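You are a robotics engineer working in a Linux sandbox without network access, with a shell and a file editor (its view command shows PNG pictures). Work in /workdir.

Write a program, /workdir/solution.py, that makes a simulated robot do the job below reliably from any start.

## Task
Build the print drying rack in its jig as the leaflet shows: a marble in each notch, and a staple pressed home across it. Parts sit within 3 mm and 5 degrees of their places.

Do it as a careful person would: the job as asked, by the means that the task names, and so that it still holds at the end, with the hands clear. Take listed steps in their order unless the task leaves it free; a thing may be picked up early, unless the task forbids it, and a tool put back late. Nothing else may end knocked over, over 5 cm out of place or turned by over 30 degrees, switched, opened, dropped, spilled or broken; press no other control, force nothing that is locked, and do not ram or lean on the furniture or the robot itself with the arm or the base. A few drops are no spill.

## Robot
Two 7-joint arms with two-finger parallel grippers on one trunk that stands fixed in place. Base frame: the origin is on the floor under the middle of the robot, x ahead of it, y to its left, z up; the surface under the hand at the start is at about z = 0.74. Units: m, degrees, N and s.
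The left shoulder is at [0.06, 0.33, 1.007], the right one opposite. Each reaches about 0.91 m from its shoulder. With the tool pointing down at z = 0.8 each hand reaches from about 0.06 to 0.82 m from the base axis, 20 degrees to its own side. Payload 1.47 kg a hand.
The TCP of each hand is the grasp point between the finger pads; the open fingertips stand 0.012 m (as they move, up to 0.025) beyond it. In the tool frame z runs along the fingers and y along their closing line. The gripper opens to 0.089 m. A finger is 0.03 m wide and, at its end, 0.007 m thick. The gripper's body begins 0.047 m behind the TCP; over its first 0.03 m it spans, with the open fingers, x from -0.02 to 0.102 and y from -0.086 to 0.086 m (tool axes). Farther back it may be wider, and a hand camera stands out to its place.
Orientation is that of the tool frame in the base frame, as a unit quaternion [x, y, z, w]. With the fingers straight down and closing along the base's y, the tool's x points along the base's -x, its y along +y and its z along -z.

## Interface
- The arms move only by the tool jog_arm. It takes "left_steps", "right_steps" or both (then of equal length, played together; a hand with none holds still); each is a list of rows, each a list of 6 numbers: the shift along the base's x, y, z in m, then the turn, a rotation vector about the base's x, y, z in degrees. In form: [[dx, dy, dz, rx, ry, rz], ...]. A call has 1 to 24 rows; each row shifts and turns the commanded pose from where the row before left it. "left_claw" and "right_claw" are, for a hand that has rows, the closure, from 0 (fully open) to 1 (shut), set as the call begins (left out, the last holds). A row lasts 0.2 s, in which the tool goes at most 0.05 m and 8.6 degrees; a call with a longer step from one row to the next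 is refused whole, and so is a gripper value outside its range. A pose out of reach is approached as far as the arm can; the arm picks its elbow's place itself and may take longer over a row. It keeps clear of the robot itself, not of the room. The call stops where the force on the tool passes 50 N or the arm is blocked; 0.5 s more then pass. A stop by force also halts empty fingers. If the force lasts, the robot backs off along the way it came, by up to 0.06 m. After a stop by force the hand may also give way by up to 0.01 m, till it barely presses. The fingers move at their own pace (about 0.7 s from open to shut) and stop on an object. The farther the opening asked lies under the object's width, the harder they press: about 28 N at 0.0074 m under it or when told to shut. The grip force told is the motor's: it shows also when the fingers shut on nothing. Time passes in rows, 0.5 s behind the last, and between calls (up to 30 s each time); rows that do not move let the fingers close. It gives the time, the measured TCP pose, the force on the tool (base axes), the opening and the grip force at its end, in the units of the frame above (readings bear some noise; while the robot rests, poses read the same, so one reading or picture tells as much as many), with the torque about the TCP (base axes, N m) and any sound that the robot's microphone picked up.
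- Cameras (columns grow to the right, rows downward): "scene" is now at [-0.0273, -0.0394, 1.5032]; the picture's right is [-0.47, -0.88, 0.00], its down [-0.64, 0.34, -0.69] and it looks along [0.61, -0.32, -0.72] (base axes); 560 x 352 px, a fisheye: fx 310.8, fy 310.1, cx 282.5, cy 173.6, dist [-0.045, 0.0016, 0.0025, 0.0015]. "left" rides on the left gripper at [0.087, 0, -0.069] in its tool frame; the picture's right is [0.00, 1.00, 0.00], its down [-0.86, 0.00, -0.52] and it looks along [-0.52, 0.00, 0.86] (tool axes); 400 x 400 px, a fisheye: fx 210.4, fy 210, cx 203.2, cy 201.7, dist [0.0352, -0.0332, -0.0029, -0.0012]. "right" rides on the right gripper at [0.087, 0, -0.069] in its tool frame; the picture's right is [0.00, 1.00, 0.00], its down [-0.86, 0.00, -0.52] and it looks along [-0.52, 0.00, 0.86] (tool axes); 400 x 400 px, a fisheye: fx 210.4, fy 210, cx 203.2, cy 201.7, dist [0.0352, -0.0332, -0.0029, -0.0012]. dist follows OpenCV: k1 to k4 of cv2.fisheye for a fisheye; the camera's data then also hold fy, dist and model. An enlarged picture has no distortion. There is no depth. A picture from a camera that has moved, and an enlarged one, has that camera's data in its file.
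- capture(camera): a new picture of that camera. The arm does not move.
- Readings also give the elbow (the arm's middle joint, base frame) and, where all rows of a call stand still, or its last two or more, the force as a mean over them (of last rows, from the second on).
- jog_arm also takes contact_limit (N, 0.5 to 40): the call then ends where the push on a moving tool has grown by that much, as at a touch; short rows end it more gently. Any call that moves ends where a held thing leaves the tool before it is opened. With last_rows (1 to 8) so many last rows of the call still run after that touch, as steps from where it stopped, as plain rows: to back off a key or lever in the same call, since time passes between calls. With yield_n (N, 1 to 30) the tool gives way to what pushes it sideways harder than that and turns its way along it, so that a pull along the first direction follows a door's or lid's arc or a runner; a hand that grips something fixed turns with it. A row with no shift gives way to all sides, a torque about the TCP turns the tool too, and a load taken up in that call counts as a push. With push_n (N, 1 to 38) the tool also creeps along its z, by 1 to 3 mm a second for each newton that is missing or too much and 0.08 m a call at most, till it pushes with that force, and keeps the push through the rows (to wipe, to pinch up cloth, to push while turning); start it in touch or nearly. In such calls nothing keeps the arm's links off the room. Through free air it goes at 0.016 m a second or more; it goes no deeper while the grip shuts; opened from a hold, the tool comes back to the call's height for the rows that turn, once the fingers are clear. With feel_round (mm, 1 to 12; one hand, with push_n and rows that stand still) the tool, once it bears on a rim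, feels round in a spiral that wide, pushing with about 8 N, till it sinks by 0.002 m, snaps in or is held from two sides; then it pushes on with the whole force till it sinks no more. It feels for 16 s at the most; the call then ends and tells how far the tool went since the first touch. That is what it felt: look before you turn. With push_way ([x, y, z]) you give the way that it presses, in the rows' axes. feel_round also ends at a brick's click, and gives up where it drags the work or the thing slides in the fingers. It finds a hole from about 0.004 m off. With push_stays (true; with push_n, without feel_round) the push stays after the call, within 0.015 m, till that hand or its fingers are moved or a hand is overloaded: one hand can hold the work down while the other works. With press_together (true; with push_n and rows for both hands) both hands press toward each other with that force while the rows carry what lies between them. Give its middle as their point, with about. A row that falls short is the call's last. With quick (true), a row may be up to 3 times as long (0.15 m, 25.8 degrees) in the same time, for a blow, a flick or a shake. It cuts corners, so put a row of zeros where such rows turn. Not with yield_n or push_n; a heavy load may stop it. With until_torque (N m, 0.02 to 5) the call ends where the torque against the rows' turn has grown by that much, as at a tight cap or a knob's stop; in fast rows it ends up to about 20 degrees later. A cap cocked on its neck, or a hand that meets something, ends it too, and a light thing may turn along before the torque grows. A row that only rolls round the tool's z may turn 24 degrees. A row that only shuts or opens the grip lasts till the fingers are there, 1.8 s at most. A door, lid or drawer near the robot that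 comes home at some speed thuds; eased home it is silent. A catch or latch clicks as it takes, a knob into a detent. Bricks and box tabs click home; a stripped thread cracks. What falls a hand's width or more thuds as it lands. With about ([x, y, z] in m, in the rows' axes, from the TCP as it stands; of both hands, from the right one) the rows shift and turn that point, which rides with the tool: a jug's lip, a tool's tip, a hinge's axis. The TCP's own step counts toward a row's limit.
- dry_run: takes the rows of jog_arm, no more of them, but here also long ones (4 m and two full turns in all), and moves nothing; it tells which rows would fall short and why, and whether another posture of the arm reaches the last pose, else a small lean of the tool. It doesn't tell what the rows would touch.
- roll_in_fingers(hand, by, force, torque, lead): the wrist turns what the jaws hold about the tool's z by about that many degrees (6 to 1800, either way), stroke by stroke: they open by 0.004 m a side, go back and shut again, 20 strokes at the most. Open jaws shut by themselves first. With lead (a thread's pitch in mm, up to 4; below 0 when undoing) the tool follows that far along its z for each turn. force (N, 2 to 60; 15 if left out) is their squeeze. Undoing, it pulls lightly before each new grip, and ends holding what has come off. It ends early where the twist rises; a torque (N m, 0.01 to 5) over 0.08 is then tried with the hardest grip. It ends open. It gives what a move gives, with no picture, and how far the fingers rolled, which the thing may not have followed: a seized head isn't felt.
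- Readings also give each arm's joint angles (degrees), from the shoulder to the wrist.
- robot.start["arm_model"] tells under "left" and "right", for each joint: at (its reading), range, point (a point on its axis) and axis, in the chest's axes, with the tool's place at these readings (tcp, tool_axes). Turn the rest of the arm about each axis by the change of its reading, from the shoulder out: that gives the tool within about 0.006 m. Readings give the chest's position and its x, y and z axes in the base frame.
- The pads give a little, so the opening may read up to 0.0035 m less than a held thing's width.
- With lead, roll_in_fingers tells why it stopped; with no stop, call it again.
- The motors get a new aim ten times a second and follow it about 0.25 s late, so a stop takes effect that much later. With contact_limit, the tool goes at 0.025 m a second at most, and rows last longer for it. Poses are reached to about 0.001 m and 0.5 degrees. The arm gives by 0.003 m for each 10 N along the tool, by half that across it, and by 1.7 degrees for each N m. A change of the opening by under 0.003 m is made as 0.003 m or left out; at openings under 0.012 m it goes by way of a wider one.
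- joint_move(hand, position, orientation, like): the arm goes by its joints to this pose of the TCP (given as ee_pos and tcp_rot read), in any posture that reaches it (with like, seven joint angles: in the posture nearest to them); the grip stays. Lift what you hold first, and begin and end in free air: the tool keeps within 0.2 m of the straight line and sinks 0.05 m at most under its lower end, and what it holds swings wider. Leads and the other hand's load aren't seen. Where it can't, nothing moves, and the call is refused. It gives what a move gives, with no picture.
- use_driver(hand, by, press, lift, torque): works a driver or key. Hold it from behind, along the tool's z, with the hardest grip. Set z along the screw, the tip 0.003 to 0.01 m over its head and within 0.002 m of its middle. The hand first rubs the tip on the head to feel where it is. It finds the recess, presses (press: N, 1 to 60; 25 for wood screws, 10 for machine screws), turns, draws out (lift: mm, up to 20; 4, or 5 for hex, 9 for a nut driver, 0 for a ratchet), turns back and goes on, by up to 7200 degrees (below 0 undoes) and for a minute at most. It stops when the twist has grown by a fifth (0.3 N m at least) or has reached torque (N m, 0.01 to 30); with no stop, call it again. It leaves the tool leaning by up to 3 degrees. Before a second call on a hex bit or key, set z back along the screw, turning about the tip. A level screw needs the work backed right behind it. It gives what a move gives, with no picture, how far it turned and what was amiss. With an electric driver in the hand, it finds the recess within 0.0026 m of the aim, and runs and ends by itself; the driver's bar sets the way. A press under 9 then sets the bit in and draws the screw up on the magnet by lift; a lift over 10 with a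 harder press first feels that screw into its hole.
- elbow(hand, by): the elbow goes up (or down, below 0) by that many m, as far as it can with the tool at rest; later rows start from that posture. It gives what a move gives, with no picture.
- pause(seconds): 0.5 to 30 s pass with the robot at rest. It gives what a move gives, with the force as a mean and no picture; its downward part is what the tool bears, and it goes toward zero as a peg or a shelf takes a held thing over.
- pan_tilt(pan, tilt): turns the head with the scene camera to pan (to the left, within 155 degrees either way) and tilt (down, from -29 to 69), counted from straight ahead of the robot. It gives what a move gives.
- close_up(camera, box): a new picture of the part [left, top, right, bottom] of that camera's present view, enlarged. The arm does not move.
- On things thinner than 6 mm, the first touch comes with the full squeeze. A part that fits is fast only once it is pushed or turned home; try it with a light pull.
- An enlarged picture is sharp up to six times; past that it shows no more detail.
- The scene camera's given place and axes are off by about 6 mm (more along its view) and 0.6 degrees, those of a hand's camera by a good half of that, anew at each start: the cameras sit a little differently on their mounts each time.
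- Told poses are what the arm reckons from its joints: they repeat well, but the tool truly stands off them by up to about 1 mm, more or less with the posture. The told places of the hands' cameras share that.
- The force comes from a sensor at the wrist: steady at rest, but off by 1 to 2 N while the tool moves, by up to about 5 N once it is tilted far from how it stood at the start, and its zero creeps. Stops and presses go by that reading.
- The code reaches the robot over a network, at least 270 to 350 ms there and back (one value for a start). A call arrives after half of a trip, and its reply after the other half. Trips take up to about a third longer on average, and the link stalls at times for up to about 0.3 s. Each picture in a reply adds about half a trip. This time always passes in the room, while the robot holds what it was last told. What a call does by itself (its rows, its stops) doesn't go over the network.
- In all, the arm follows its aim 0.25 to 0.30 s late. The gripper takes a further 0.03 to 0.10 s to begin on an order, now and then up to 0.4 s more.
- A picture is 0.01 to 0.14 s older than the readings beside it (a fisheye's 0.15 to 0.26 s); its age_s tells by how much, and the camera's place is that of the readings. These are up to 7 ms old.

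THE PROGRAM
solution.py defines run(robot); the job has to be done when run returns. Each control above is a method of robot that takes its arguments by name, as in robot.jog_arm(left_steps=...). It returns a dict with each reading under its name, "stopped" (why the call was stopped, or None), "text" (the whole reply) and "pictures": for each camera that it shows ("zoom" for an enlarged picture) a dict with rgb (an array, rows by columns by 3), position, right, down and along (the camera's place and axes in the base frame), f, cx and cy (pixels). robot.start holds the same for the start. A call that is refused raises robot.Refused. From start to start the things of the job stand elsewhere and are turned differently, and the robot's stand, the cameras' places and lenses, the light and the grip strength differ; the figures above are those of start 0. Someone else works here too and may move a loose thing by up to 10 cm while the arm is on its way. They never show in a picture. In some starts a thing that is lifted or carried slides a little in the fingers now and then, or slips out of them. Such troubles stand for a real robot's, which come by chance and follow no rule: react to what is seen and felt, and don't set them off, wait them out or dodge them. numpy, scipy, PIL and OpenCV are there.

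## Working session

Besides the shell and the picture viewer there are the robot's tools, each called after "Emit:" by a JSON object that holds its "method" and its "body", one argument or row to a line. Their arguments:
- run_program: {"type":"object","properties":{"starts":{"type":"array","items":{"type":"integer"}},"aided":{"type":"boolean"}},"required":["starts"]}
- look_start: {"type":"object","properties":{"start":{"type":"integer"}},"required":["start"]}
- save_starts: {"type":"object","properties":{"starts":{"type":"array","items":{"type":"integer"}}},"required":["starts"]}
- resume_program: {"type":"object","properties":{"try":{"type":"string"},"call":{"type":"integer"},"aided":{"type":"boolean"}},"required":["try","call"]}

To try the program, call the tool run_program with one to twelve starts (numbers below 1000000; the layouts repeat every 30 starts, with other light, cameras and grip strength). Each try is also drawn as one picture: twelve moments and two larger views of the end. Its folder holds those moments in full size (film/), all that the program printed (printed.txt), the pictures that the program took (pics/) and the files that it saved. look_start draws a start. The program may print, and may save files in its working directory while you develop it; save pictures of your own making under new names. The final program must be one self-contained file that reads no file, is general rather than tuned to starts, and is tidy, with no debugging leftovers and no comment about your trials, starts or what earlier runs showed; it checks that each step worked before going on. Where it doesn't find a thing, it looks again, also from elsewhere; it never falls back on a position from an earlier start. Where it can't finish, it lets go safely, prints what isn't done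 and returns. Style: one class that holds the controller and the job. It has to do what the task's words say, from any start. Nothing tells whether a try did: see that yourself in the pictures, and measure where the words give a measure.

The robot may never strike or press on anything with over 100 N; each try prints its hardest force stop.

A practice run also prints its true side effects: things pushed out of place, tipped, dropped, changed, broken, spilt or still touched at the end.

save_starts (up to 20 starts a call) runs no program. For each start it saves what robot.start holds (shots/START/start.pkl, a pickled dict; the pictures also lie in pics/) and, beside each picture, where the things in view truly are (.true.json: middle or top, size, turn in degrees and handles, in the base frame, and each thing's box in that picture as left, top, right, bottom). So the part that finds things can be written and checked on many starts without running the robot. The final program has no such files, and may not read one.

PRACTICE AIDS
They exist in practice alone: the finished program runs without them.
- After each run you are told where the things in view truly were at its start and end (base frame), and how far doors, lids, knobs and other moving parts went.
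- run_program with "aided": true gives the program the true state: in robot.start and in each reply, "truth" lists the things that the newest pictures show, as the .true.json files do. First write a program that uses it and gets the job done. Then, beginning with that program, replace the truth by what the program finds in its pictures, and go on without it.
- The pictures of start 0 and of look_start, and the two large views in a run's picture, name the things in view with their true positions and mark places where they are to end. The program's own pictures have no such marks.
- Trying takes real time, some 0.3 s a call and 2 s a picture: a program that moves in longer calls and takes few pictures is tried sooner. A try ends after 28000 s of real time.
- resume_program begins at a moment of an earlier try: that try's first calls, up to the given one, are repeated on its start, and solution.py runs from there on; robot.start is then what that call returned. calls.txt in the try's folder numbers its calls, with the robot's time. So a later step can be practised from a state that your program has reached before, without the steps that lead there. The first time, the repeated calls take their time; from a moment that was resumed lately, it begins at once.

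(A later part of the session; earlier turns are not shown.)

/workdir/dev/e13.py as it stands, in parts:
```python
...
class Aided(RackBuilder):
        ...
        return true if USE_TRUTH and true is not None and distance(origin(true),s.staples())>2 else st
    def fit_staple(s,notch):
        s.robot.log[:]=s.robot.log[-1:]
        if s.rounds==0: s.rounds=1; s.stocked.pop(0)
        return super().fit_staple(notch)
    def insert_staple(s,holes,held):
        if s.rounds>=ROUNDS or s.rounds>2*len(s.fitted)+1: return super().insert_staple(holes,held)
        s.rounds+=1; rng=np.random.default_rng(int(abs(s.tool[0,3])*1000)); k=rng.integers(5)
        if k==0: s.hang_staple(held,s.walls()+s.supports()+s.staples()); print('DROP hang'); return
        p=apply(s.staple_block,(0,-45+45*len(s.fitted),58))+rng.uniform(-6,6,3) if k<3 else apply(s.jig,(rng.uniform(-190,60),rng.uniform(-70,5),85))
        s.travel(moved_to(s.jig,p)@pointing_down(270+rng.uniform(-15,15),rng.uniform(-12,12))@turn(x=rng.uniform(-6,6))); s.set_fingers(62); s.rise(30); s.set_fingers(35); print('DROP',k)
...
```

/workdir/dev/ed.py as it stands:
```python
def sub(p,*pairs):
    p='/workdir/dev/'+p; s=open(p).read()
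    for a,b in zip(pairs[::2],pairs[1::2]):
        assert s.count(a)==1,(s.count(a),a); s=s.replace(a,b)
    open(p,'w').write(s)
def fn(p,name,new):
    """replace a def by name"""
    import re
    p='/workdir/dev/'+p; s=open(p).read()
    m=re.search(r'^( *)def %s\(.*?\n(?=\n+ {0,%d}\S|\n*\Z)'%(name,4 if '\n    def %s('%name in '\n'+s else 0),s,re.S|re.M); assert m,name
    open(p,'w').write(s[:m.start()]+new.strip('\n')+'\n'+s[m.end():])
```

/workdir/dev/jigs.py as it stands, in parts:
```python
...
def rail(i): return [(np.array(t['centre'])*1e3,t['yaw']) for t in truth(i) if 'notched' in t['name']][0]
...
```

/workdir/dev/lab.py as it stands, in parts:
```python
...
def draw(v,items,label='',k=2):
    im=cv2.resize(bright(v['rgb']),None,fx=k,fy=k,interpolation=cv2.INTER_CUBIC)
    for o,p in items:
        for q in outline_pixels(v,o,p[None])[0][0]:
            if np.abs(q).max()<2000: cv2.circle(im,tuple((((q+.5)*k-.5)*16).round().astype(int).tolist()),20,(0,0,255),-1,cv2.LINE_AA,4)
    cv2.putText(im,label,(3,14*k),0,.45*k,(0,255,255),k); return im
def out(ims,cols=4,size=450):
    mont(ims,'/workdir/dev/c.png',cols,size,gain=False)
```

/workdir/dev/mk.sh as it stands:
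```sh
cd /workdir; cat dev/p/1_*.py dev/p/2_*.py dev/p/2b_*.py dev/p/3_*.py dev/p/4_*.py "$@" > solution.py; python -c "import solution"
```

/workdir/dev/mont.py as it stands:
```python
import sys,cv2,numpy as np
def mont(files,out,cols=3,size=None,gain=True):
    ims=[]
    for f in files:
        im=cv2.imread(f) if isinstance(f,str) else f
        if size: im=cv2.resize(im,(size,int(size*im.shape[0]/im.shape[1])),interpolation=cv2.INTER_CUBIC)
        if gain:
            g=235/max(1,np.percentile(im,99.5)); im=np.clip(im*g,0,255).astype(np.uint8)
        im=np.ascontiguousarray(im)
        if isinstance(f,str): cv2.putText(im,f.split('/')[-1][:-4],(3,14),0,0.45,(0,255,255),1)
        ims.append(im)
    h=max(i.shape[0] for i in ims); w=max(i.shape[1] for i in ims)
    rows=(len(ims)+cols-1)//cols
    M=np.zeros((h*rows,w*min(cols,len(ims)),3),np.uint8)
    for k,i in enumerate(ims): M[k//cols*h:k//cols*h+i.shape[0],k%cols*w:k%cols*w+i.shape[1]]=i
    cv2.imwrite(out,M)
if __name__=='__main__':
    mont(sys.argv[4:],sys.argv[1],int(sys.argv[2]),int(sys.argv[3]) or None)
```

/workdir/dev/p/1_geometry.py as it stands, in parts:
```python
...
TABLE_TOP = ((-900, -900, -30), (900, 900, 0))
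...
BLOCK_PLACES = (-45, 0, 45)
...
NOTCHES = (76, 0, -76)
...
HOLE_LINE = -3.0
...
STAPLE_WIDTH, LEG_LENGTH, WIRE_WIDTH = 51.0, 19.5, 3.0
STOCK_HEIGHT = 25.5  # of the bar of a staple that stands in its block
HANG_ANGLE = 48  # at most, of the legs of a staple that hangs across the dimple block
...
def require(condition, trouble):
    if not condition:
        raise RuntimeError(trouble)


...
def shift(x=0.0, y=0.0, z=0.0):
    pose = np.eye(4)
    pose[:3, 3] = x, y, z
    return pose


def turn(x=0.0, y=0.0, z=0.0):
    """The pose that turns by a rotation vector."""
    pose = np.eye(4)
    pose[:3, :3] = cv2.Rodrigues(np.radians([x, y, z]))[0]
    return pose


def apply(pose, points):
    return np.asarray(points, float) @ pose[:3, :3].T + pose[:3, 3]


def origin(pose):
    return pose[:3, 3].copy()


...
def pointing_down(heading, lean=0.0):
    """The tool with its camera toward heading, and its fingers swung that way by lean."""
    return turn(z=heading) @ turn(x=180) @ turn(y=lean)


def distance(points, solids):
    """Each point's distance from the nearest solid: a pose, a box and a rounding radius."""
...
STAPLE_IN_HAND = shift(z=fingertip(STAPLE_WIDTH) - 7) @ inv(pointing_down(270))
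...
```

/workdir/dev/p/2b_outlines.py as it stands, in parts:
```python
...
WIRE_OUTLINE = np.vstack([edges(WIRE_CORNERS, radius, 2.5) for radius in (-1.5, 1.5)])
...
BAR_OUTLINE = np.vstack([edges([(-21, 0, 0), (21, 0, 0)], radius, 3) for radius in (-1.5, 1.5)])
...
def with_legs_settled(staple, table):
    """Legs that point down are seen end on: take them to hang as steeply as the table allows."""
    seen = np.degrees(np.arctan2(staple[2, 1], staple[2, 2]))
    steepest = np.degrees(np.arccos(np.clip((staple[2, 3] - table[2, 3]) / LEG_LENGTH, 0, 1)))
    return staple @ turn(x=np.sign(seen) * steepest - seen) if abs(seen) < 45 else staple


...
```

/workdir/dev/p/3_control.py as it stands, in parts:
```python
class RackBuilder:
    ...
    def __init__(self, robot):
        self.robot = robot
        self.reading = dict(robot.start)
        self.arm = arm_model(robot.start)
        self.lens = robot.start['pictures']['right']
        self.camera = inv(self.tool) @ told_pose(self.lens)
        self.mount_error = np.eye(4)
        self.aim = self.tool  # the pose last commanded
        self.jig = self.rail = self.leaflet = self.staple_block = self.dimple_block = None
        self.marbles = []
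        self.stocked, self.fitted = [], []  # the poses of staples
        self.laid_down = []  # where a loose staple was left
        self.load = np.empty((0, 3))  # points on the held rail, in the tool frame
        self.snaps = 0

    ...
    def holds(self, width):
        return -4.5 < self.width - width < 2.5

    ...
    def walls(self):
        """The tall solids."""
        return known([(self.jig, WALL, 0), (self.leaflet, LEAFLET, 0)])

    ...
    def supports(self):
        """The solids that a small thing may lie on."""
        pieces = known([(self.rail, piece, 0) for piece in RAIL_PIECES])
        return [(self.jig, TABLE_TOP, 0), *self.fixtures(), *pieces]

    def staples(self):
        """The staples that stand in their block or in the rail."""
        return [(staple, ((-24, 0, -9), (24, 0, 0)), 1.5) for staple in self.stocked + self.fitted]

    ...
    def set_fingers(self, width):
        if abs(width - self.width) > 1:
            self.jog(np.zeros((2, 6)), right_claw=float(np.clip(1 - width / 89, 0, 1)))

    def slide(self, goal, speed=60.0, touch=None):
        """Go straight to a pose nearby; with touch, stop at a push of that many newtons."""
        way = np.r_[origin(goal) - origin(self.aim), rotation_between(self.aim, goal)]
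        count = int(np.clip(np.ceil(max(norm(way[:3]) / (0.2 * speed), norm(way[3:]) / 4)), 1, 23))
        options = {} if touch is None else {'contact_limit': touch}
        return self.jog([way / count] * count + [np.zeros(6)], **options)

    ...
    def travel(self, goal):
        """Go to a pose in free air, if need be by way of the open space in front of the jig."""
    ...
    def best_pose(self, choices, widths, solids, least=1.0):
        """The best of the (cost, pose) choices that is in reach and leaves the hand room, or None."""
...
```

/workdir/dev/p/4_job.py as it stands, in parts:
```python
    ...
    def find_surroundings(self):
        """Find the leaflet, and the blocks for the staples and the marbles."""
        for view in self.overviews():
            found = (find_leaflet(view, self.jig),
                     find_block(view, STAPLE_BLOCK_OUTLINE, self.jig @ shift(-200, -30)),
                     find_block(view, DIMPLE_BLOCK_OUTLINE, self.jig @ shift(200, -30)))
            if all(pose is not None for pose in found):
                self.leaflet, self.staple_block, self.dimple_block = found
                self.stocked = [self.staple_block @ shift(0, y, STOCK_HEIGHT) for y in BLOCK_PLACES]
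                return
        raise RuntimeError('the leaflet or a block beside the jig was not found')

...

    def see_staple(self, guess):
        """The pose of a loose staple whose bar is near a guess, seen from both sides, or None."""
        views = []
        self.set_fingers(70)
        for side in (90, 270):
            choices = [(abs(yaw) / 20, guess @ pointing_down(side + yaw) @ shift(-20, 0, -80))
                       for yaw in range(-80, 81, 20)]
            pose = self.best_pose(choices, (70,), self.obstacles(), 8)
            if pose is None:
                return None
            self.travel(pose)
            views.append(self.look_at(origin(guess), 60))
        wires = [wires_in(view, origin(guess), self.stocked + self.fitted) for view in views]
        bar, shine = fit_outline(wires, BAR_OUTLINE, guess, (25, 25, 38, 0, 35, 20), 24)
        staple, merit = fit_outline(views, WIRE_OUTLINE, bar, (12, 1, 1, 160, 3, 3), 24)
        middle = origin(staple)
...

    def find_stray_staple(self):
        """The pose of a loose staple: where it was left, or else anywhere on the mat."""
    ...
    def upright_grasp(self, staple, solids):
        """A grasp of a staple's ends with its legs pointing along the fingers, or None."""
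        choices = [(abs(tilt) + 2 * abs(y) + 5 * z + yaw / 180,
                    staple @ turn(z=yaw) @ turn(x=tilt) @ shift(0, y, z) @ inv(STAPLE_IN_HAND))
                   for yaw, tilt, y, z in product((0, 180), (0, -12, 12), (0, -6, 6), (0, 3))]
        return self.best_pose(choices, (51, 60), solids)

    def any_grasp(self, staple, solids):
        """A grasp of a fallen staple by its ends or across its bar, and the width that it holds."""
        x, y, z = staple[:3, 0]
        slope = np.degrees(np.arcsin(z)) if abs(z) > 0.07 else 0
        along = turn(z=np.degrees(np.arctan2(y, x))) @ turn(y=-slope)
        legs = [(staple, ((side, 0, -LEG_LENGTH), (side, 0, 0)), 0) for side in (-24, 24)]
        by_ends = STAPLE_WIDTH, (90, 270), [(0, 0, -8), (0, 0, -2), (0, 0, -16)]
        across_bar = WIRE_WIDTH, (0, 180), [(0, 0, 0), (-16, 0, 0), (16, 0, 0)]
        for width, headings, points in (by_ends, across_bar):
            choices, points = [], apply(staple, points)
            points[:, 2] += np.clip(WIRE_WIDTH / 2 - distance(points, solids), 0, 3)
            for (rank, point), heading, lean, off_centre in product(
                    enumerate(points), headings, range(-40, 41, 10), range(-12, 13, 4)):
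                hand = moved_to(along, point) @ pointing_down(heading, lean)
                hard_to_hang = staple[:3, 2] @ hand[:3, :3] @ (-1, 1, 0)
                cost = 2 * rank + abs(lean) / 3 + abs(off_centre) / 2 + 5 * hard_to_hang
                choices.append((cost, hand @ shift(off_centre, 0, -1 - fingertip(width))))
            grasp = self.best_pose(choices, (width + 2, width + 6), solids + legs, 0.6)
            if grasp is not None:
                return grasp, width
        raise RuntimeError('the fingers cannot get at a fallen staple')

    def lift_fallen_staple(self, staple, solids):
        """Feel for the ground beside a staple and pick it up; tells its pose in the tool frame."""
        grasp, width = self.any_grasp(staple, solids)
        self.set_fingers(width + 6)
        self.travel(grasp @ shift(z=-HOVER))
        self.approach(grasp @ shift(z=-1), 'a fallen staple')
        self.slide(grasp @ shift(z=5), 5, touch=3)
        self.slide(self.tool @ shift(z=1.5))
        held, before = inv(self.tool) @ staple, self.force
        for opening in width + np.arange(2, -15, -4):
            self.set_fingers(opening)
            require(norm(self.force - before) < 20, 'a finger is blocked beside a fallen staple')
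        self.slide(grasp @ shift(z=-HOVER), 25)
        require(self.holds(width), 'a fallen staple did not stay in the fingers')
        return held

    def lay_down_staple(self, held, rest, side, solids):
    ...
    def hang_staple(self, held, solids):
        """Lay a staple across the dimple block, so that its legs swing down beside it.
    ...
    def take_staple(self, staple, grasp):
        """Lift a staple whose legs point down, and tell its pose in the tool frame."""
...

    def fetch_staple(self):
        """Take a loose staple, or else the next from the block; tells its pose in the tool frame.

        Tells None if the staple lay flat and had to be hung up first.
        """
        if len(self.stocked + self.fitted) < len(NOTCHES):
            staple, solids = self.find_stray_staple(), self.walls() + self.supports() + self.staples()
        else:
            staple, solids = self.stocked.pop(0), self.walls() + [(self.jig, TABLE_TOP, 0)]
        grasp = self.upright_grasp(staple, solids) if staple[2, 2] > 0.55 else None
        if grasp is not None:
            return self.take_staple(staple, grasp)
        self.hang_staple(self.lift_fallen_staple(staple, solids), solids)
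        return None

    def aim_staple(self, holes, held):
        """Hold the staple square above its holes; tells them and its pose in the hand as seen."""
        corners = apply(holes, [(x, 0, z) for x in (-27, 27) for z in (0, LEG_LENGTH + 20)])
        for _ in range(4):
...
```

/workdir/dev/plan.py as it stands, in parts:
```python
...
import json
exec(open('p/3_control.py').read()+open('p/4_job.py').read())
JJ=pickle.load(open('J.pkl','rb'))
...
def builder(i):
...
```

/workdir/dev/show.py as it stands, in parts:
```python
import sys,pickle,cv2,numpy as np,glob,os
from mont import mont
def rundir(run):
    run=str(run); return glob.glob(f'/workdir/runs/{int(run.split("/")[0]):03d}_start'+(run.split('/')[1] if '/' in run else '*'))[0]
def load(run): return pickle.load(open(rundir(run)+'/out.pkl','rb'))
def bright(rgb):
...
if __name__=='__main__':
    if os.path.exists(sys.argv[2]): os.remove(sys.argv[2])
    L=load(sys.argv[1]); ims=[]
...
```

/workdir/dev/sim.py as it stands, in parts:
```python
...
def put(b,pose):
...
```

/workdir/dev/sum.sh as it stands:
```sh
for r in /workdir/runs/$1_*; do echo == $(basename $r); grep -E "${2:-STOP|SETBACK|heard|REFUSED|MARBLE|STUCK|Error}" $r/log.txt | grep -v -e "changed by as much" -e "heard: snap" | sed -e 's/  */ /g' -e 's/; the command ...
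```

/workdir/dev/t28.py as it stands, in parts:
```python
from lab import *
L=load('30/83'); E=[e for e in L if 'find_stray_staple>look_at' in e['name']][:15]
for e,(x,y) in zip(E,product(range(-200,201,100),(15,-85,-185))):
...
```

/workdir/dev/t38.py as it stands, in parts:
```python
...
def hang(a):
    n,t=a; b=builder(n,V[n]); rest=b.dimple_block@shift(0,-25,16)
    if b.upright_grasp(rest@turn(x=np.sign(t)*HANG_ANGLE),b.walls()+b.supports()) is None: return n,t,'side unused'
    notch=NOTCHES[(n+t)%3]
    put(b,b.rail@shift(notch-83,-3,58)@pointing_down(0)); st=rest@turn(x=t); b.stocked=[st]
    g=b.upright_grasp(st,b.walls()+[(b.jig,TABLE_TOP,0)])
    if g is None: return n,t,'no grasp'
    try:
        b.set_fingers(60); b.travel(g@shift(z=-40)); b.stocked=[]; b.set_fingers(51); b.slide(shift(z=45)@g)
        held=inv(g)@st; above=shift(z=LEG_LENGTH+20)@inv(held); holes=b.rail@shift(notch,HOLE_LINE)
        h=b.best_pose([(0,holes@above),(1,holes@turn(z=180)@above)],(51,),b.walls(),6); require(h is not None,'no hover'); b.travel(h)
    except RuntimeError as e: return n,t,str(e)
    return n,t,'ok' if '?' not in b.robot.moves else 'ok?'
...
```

```bash
cd /workdir/runs; c(){ sed 's/fit_staple>//g; s/fetch_staple>//; s/stopped in row//;s/find_stray_staple>//' | cut -c1-150; }; grep -B2 -A14 "FALSE" 039_start310/log.txt | c | head -18; grep -B2 "FALSE" 039_start310/log.txt | grep FIT | c; echo; grep -h -B2 "^SEEN (" 039_start3*/log.txt | grep FIT | awk '{printf "%s ", $4; if (NR%2==0) printf "| "}'; echo; grep -B2 -A6 "^SEEN.*55" 039_start313/log.txt | c | head -20; cd ../dev; cat > t50.py <<'E'
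from lab import *
ims=[]
for a in sys.argv[1:]:
    r,ks=a.split(':'); S=pickle.load(open(glob.glob(f'../runs/*_start{r}')[-1]+'/S.pkl','rb'))
    for k in map(int,ks.split(',')):
        s=S[k]
        for j in range(2): ims.append(draw(s['views'][j],[] if s['est'] is None else [(WIRE_OUTLINE,s['est'])],f'{r} {k}/{j}',1))
out(ims,4,400)
E
python t50.py 313:1 310:6,9,17 306:4 325:7
```

```text
  FIT see_staple 28 0.48 [ 21.6  -9.4 -18.3] [ 0.  -0.3  0.1] at [413.4 -61.8 742.2]
  FIT see_staple 72 1.03 [-2.4 -0.4 -1. ] [18.3  0.1 -0.1] at [415.7 -61.4 741.2]
SEEN None err FALSE
#322 t523.8 see_notch>travel>swing [ 431.8 -198.8  833.3] F [ 0.3  0.2 -0.1] w 70.0 0.0 
#323 pic1 see_notch>look_at
  FIT see_notch 73 1.8 [-0.2  0.4 -0. ] [0. 0. 0.] at [ 433.1 -280.6  774.3]
  FIT shows_bar 28 -0.14 [ 0.  -1.5 -4. ] [ 0.   0.  -1.5] at [ 431.6 -280.6  775.3]
#324 pic2 place_marble>see_notch>look_at
  FIT see_notch 73 1.78 [-0.2  0.3  0. ] [0. 0. 0.] at [ 433.1 -280.6  774.3]
  FIT best_fit 72 2.08 [-0.3 -0.2 -2.2] [ 0.  0. -0.] at [ 434.4 -277.8  764.5]
  FIT best_fit 72 2.08 [-0.3 -0.2 -2.3] [ 0.  0. -0.] at [ 434.4 -277.8  764.6]
  FIT best_fit 72 2.08 [-0.3 -1.2 -2.2] [ 0.  0. -0.] at [ 434.4 -277.8  764.5]
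  FIT best_fit 72 2.08 [-0.3 -1.2 -2.3] [ 0.  0. -0.] at [ 434.4 -277.8  764.6]
#325 t527.9 overviews>travel>swing [ 445.5 -214.4  990.6] F [ 0.3  0.1 -0.3] w 70.0 0.0 
#326 t529.8 overviews>set_fingers [ 445.3 -214.8  990.4] F [ 0.1  0.1 -0.2] w 0.0 20.4 
#327 pic3 overviews>look
#328 pic4 look_at
--
  FIT see_staple 28 0.48 [ 21.6  -9.4 -18.3] [ 0.  -0.3  0.1] at [413.4 -61.8 742.2]
  FIT see_staple 72 1.03 [-2.4 -0.4 -1. ] [18.3  0.1 -0.1] at [415.7 -61.4 741.2]
  FIT see_staple 28 0.5 [ 20.8  -8.6 -22.9] [-0.  -0.2 -0.1] at [413.5 -63.5 737.5]
  FIT see_staple 72 1.06 [-8.9 -0.4 -1. ] [17.9  0.6 -0.4] at [422.3 -63.  736.5]
  FIT see_staple 28 0.5 [ 20.8  -7.3 -20. ] [-0.  -0.2 -0. ] at [413.9 -64.5 740.4]
  FIT see_staple 72 0.86 [-9.  0.  0.] [18.5 -0.1  0. ] at [423.  -64.5 740.4]
  FIT see_staple 28 0.55 [-5.4 12.6  0.5] [-5.9 33.7 19.4] at [ 430.6 -229.1  760.9]
  FIT see_staple 72 0.86 [10.2 -0.7 -0.9] [-147.4    1.6   -4.5] at [ 433.2 -236.6  754.4]
  FIT see_staple 28 0.56 [-6.1 17.4 -8.3] [-5.3 31.7 18.4] at [ 435.2 -227.9  752.1]
  FIT see_staple 72 0.89 [ 6.1 -0.8 -0.8] [-147.9    0.9   -2.4] at [ 436.3 -232.5  748.2]
  FIT see_staple 28 0.56 [-6.7  7.7 10.8] [ -5.9 -33.7 -19.4] at [ 425.2 -226.7  771.2]
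  FIT see_staple 72 0.82 [ 7.7 -0.1 -1. ] [34.1 -0.   1. ] at [ 423.2 -233.3  774.6]

0.75 0.81 | 0.72 0.95 | 0.75 1.1 | 0.82 1.22 | 0.79 1.1 | 1.24 0.94 | 1.24 0.96 | 1.23 0.92 | 1.23 0.94 | 1.19 0.92 | 1.25 0.92 | 1.22 0.95 | 1.01 0.81 | 1.15 0.87 | 0.71 0.88 | 1.03 1.15 | 0.72 1.06 | 0.71 1.08 | 0.7 0.95 | 0.97 1.13 | 1.07 0.99 | 0.68 1.06 | 1.01 1.15 | 0.53 0.82 | 1.06 1.17 | 1.2 0.82 | 1.2 0.85 | 1.23 0.88 | 0.91 0.92 | 0.79 1.14 | 1.02 1.18 | 0.71 1.22 | 0.72 1.24 | 0.69 1.24 | 1.09 1.18 | 1.31 1.24 | 0.67 1.08 | 0.99 1.12 | 1.18 0.97 | 0.66 0.98 | 0.67 0.99 | 0.67 1.02 | 0.69 0.95 | 0.69 1.0 | 0.69 1.0 | 0.69 1.01 | 1.17 0.86 | 1.08 1.2 | 1.14 1.19 | 0.83 1.17 | 1.1 1.18 | 1.03 0.93 | 0.86 1.15 | 0.88 1.18 | 0.75 1.26 | 0.91 1.24 | 1.08 1.18 | 0.87 1.18 | 0.55 1.04 | 0.76 1.17 | 0.87 1.13 | 1.04 0.86 | 1.09 0.9 | 1.1 0.9 | 1.03 0.89 | 1.03 0.91 | 1.16 0.96 | 0.71 1.07 | 0.94 1.23 | 0.79 1.03 | 0.94 1.21 | 0.73 1.1 | 0.9 1.22 | 
  FIT see_staple 28 0.66 [ 2.7 -2.2 17.1] [-1.1 26.8  4.6] at [ 534.2 -266.   777.3]
  FIT see_staple 72 0.98 [1.  0.  0.3] [-50.3   1.3   0.9] at [ 533.5 -266.8  777.2]
SEEN (array([55., -5., 31.]), 55) err (np.float64(1.0), np.float64(1.6))
#223 t369.7 lift_fallen_staple>set_fingers [ 549.9 -281.6  840. ] F [ 0.3  0.2 -0.7] w 57.2 0.0 
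#224 t373.4 lift_fallen_staple>travel>swing [ 486.5 -270.4  846.2] F [ 0.1 -0.4  0.5] w 57.2 0.0 
#225 t376.5 lift_fallen_staple>approach>slide [ 508.7 -262.5  805. ] F [ 0.4 -0.9  0.8] w 57.2 0.1 STOP  11 (right hand): the force on the tool change
SETBACK the fingers met something beside a fallen staple
#226 t378.1 let_go>slide [ 495.3 -267.9  831.3] F [ 0.6 -0.8  0.6] w 57.2 0.1 
#227 t381.1 see_notch>travel>swing [ 532.4 -197.4  831.7] F [ 0.1 -0.3  0.2] w 57.2 0.2 
--
  FIT see_staple 28 0.67 [ 2.5 -2.3 17.3] [-1.1 26.9  4.8] at [ 534.1 -266.   777.5]
  FIT see_staple 72 0.99 [ 1.9 -0.3 -0.5] [-48.9   0.2   0.4] at [ 532.9 -266.8  776.2]
SEEN (array([55., -4., 31.]), 55) err (np.float64(1.0), np.float64(0.6))
#253 t413.8 lift_fallen_staple>set_fingers [ 549.6 -282.5  840.1] F [-0.1  0.  -0.5] w 57.2 0.0 
#254 t417.5 lift_fallen_staple>travel>swing [ 487.5 -269.7  845.8] F [ 0.2 -0.8  0.4] w 57.2 0.1 
#255 t420.8 lift_fallen_staple>approach>slide [ 508.9 -261.7  801.4] F [-0.7 -0.4  0.9] w 57.2 1.0 STOP  12 (right hand): the force on the tool change
SETBACK the fingers met something beside a fallen staple
#256 t422.4 let_go>slide [ 494.6 -267.7  831.5] F [ 0.6 -1.   0.7] w 57.2 0.1 
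#257 t425.4 see_notch>travel>swing [ 531.7 -197.5  831.5] F [ 0.2  0.  -0.1] w 57.2 0.1 
--
```

View /workdir/dev/c.png

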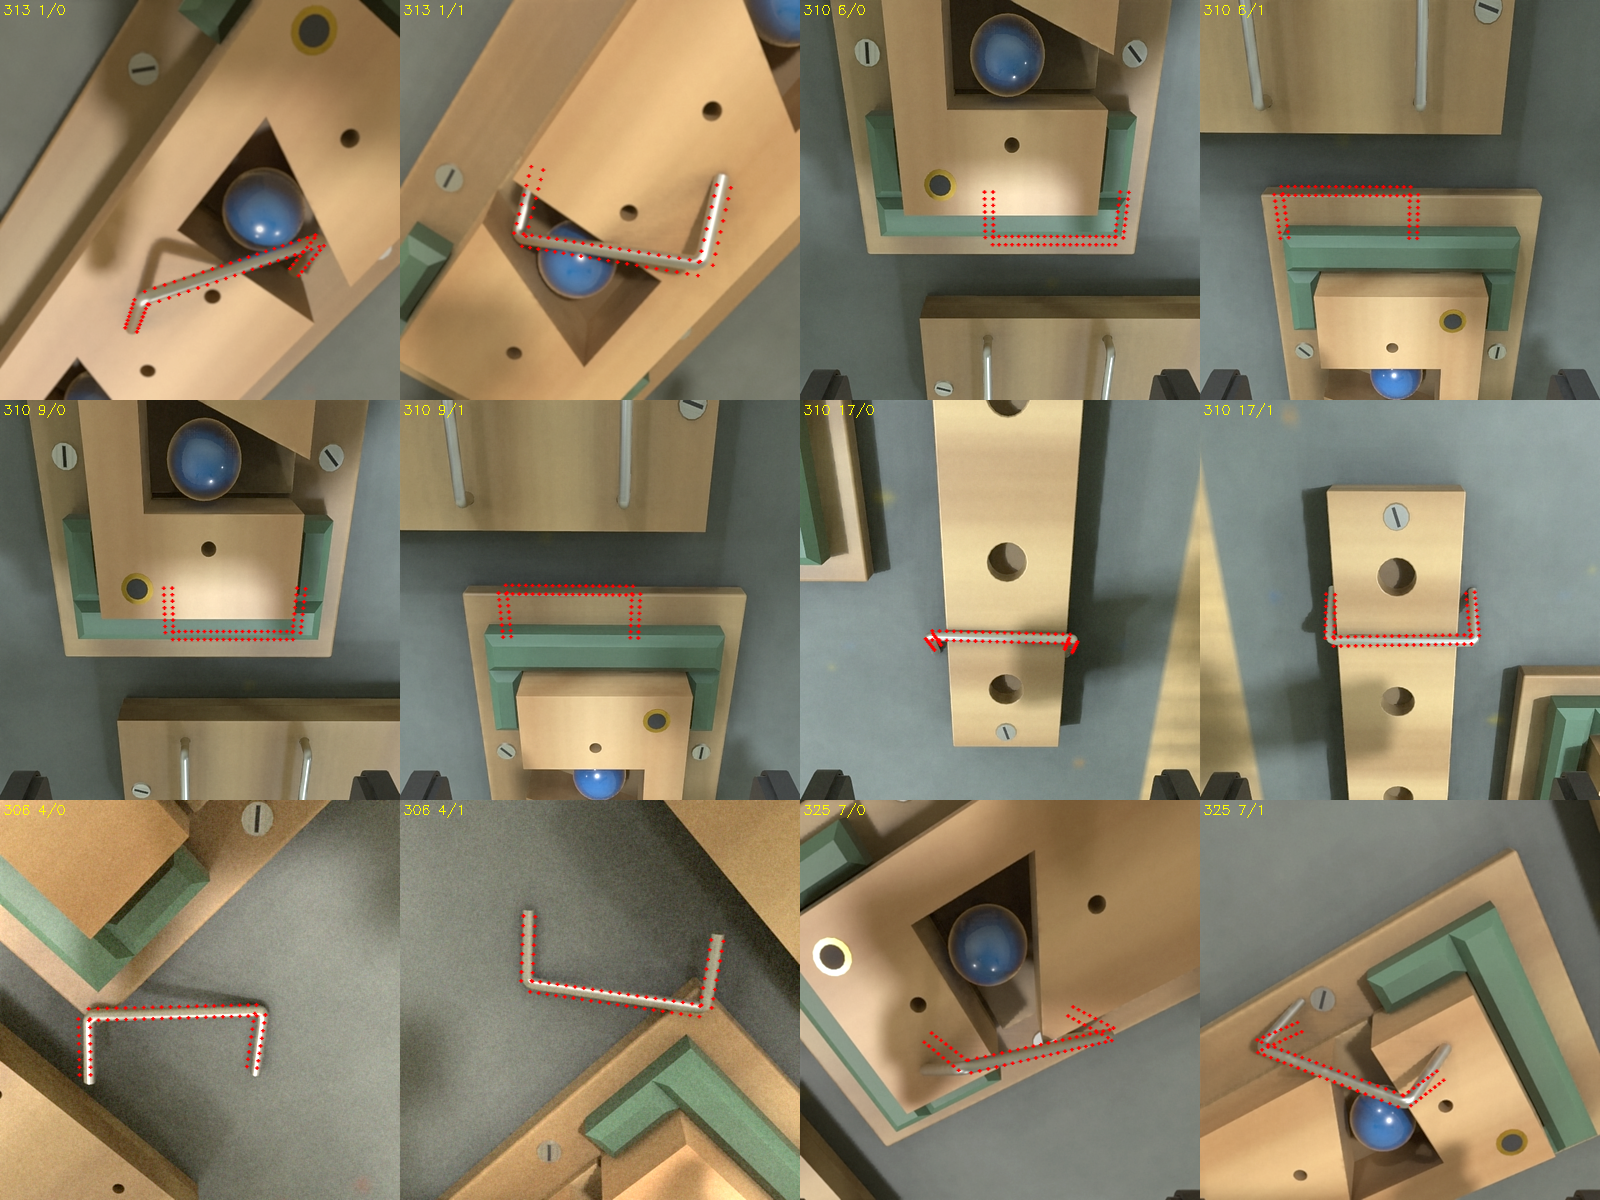

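```bash
cd /workdir/dev; grep -h "lift_fallen.*slide" ../runs/0*/log.txt | awk '{for(i=1;i<=NF;i++) if($i=="w" && $(i+1)<6) print $(i+1), $(i+2)}' | head; cat > /tmp/e.py <<'E'
import sys,re; sys.path.insert(0,'/workdir/dev')
from ed import *
P='p/4_job.py'
sub(P,'''        middle = origin(staple)
        has_room = distance(middle, self.staples()) > 2 and distance(middle, self.supports()) > -4
        return with_legs_settled(staple, self.jig) if shine > 0.45 and merit > 0.66 and has_room else None
''','''        over_bar = apply(shift(z=3) @ staple, BAR_OUTLINE[:, :3])
        is_buried = distance(over_bar, self.supports()).min() < -1
        is_another = distance(origin(staple), self.staples()) < 2
        if shine < 0.45 or merit < 0.66 or is_buried or is_another:
            return None
        return with_legs_settled(staple, self.jig)
''','np.arange(2, -15, -4)','np.arange(2, -11, -4)',
'''        for width, headings, points in (by_ends, across_bar):
''','''        kinds = (across_bar, by_ends) if self.misses % 2 else (by_ends, across_bar)
        for width, headings, points in kinds:
''',
'''        grasp, width = self.any_grasp(staple, solids)
''','''        grasp, width = self.any_grasp(staple, solids)
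        self.misses += 1
''',
'''        require(self.holds(width), 'a fallen staple did not stay in the fingers')
''','''        require(self.holds(width), 'a fallen staple did not stay in the fingers')
        self.misses = 0
''',
'''self.stocked = [self.staple_block @ shift(0, y, STOCK_HEIGHT) for y in BLOCK_PLACES]''','self.stocked = self.stock_places()',
'''    def see_staple(self''','''    def stock_places(self):
        return [self.staple_block @ shift(0, y, STOCK_HEIGHT) for y in BLOCK_PLACES]

    def see_staple(self''',
'''        choices = [(abs(tilt) + 2 * abs(y) + 5 * z + yaw / 180,
                    staple @ turn(z=yaw) @ turn(x=tilt) @ shift(0, y, z) @ inv(STAPLE_IN_HAND))
                   for yaw, tilt, y, z in product((0, 180), (0, -12, 12), (0, -6, 6), (0, 3))]
''','''        choices = [(abs(tilt) + 2 * abs(y) + yaw / 180,
                    staple @ turn(z=yaw) @ turn(x=tilt) @ shift(y=y) @ inv(STAPLE_IN_HAND))
                   for yaw, tilt, y in product((0, 180), (0, -12, 12), (0, -6, 6))]
''')
fn(P,'fetch_staple','''
    def fetch_staple(self):
        """Take a loose staple, or else the next from the block; tells its pose in the tool frame.

        Tells None if the staple lay flat and had to be hung up first.
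        """
        one_is_loose = len(self.stocked + self.fitted) < len(NOTCHES)
        staple = self.find_stray_staple() if one_is_loose else self.stocked.pop(0)
        solids = self.walls() + self.supports() + self.staples()
        for place in self.stock_places():
            if norm(origin(place) - origin(staple)) < 4 and staple[2, 2] > 0.9:
                staple, solids = place, self.walls() + [(self.jig, TABLE_TOP, 0)]
        grasp = self.upright_grasp(staple, solids) if staple[2, 2] > 0.55 else None
        if grasp is not None:
            return self.take_staple(staple, grasp)
        self.hang_staple(self.lift_fallen_staple(staple, solids), solids)
        return None
''')
sub('p/3_control.py','return -4.5 < self.width - width < 2.5','return max(width - 4.5, 0.8) < self.width < width + 2.5',
'''        self.load = np.empty((0, 3))  # points''','''        self.misses = 0  # grasps in a row that did not lift a fallen staple
        self.load = np.empty((0, 3))  # points''')
E
python /tmp/e.py
cat > t51.py <<'E'
from t38 import *
def hang(a):
    n,t=a; b=builder(n,V[n]); rest=b.dimple_block@shift(0,-25,LEG_LENGTH*np.cos(np.radians(t))); so=b.walls()+b.supports()
    if b.upright_grasp(b.dimple_block@shift(0,-25,16)@turn(x=np.sign(t)*HANG_ANGLE),so) is None: return n,t,'side unused'
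    notch=NOTCHES[(n+t)%3]
    put(b,b.rail@shift(notch-83,-3,58)@pointing_down(0)); st=rest@turn(x=t)@turn(y=2)
    g=b.upright_grasp(st,so)
    if g is None: return n,t,'no grasp'
    try:
        b.set_fingers(60); b.travel(g@shift(z=-40)); b.set_fingers(51); b.slide(shift(z=45)@g)
        held=inv(g)@st; above=shift(z=LEG_LENGTH+20)@inv(held); holes=b.rail@shift(notch,HOLE_LINE)
        h=b.best_pose([(0,holes@above),(1,holes@turn(z=180)@above)],(51,),b.walls(),6); require(h is not None,'no hover'); b.travel(h)
    except RuntimeError as e: return n,t,str(e)
    return n,t,'ok' if '?' not in b.robot.moves else 'ok?'
R=Pool(2).map(hang,[(n,t) for n in V for t in (31,40,49,-31,-40,-49)])
C=collections.defaultdict(list)
for n,t,r in R: C[r].append((n,t))
for k in C: print(k,len(C[k]),C[k] if k!='ok' else '')
T=[];F=[]
for d in glob.glob('../runs/03[89]_*/S.pkl'):
    for s in pickle.load(open(d,'rb')):
        e=s['est'] if '039' in d else s['bar']
        if e is not None: (F if s['true'] is None else T).append(distance(apply(shift(z=3)@e,BAR_OUTLINE[:,:3]),s['solids']).min())
print(np.sort(T)[:12],np.sort(F))
E
OMP_NUM_THREADS=1 OPENBLAS_NUM_THREADS=1 python t51.py
```

```text
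3.2 25.0
0.0 22.5
3.2 24.8
0.0 23.2
ok 152 
side unused 21 [(2, -31), (2, -40), (2, -49), (8, -31), (8, -40), (8, -49), (24, -31), (24, -40), (24, -49), (7, -31), (7, -40), (7, -49), (10, 31), (10, 40), (10, 49), (12, 31), (12, 40), (12, 49), (20, -31), (20, -40), (20, -49)]
no grasp 7 [(11, 49), (13, 49), (16, 49), (5, 49), (14, -49), (15, -49), (29, -49)]
[1.3 1.5 1.6 1.8 1.8 1.9 1.9 1.9 1.9 1.9 2.1 2.2] [-14.5 -10.1  -5.   -4.7  -3.1  -1.5  -1.1   0.1  10.2  20.   20.1  21.3]
```

```bash
cd /workdir/dev; python - <<'E'
from ed import *
sub('p/4_job.py','self.supports()).min() < -1','self.supports()).min() < 0','(0, -12, 12), (0, -6, 6))]','(0, -12, 12), (0, -6, 6, -9, 9))]')
sub('e13.py','k=rng.integers(5)','k=rng.integers(1,5)','''    def fit_staple(s,notch):''','''    def any_grasp(s,*a):
        try: g,w=super().any_grasp(*a)
        except RuntimeError: print('SETBACK nograsp'); raise
        print('SEEN w',w,round(np.degrees(np.arccos(-g[2,2])))); return g,w
    def fit_staple(s,notch):''')
sub('rec.py','[-12:]','[-1:]')
E
bash mk.sh dev/e13.py dev/rec.py
```

```text
(no output)
```

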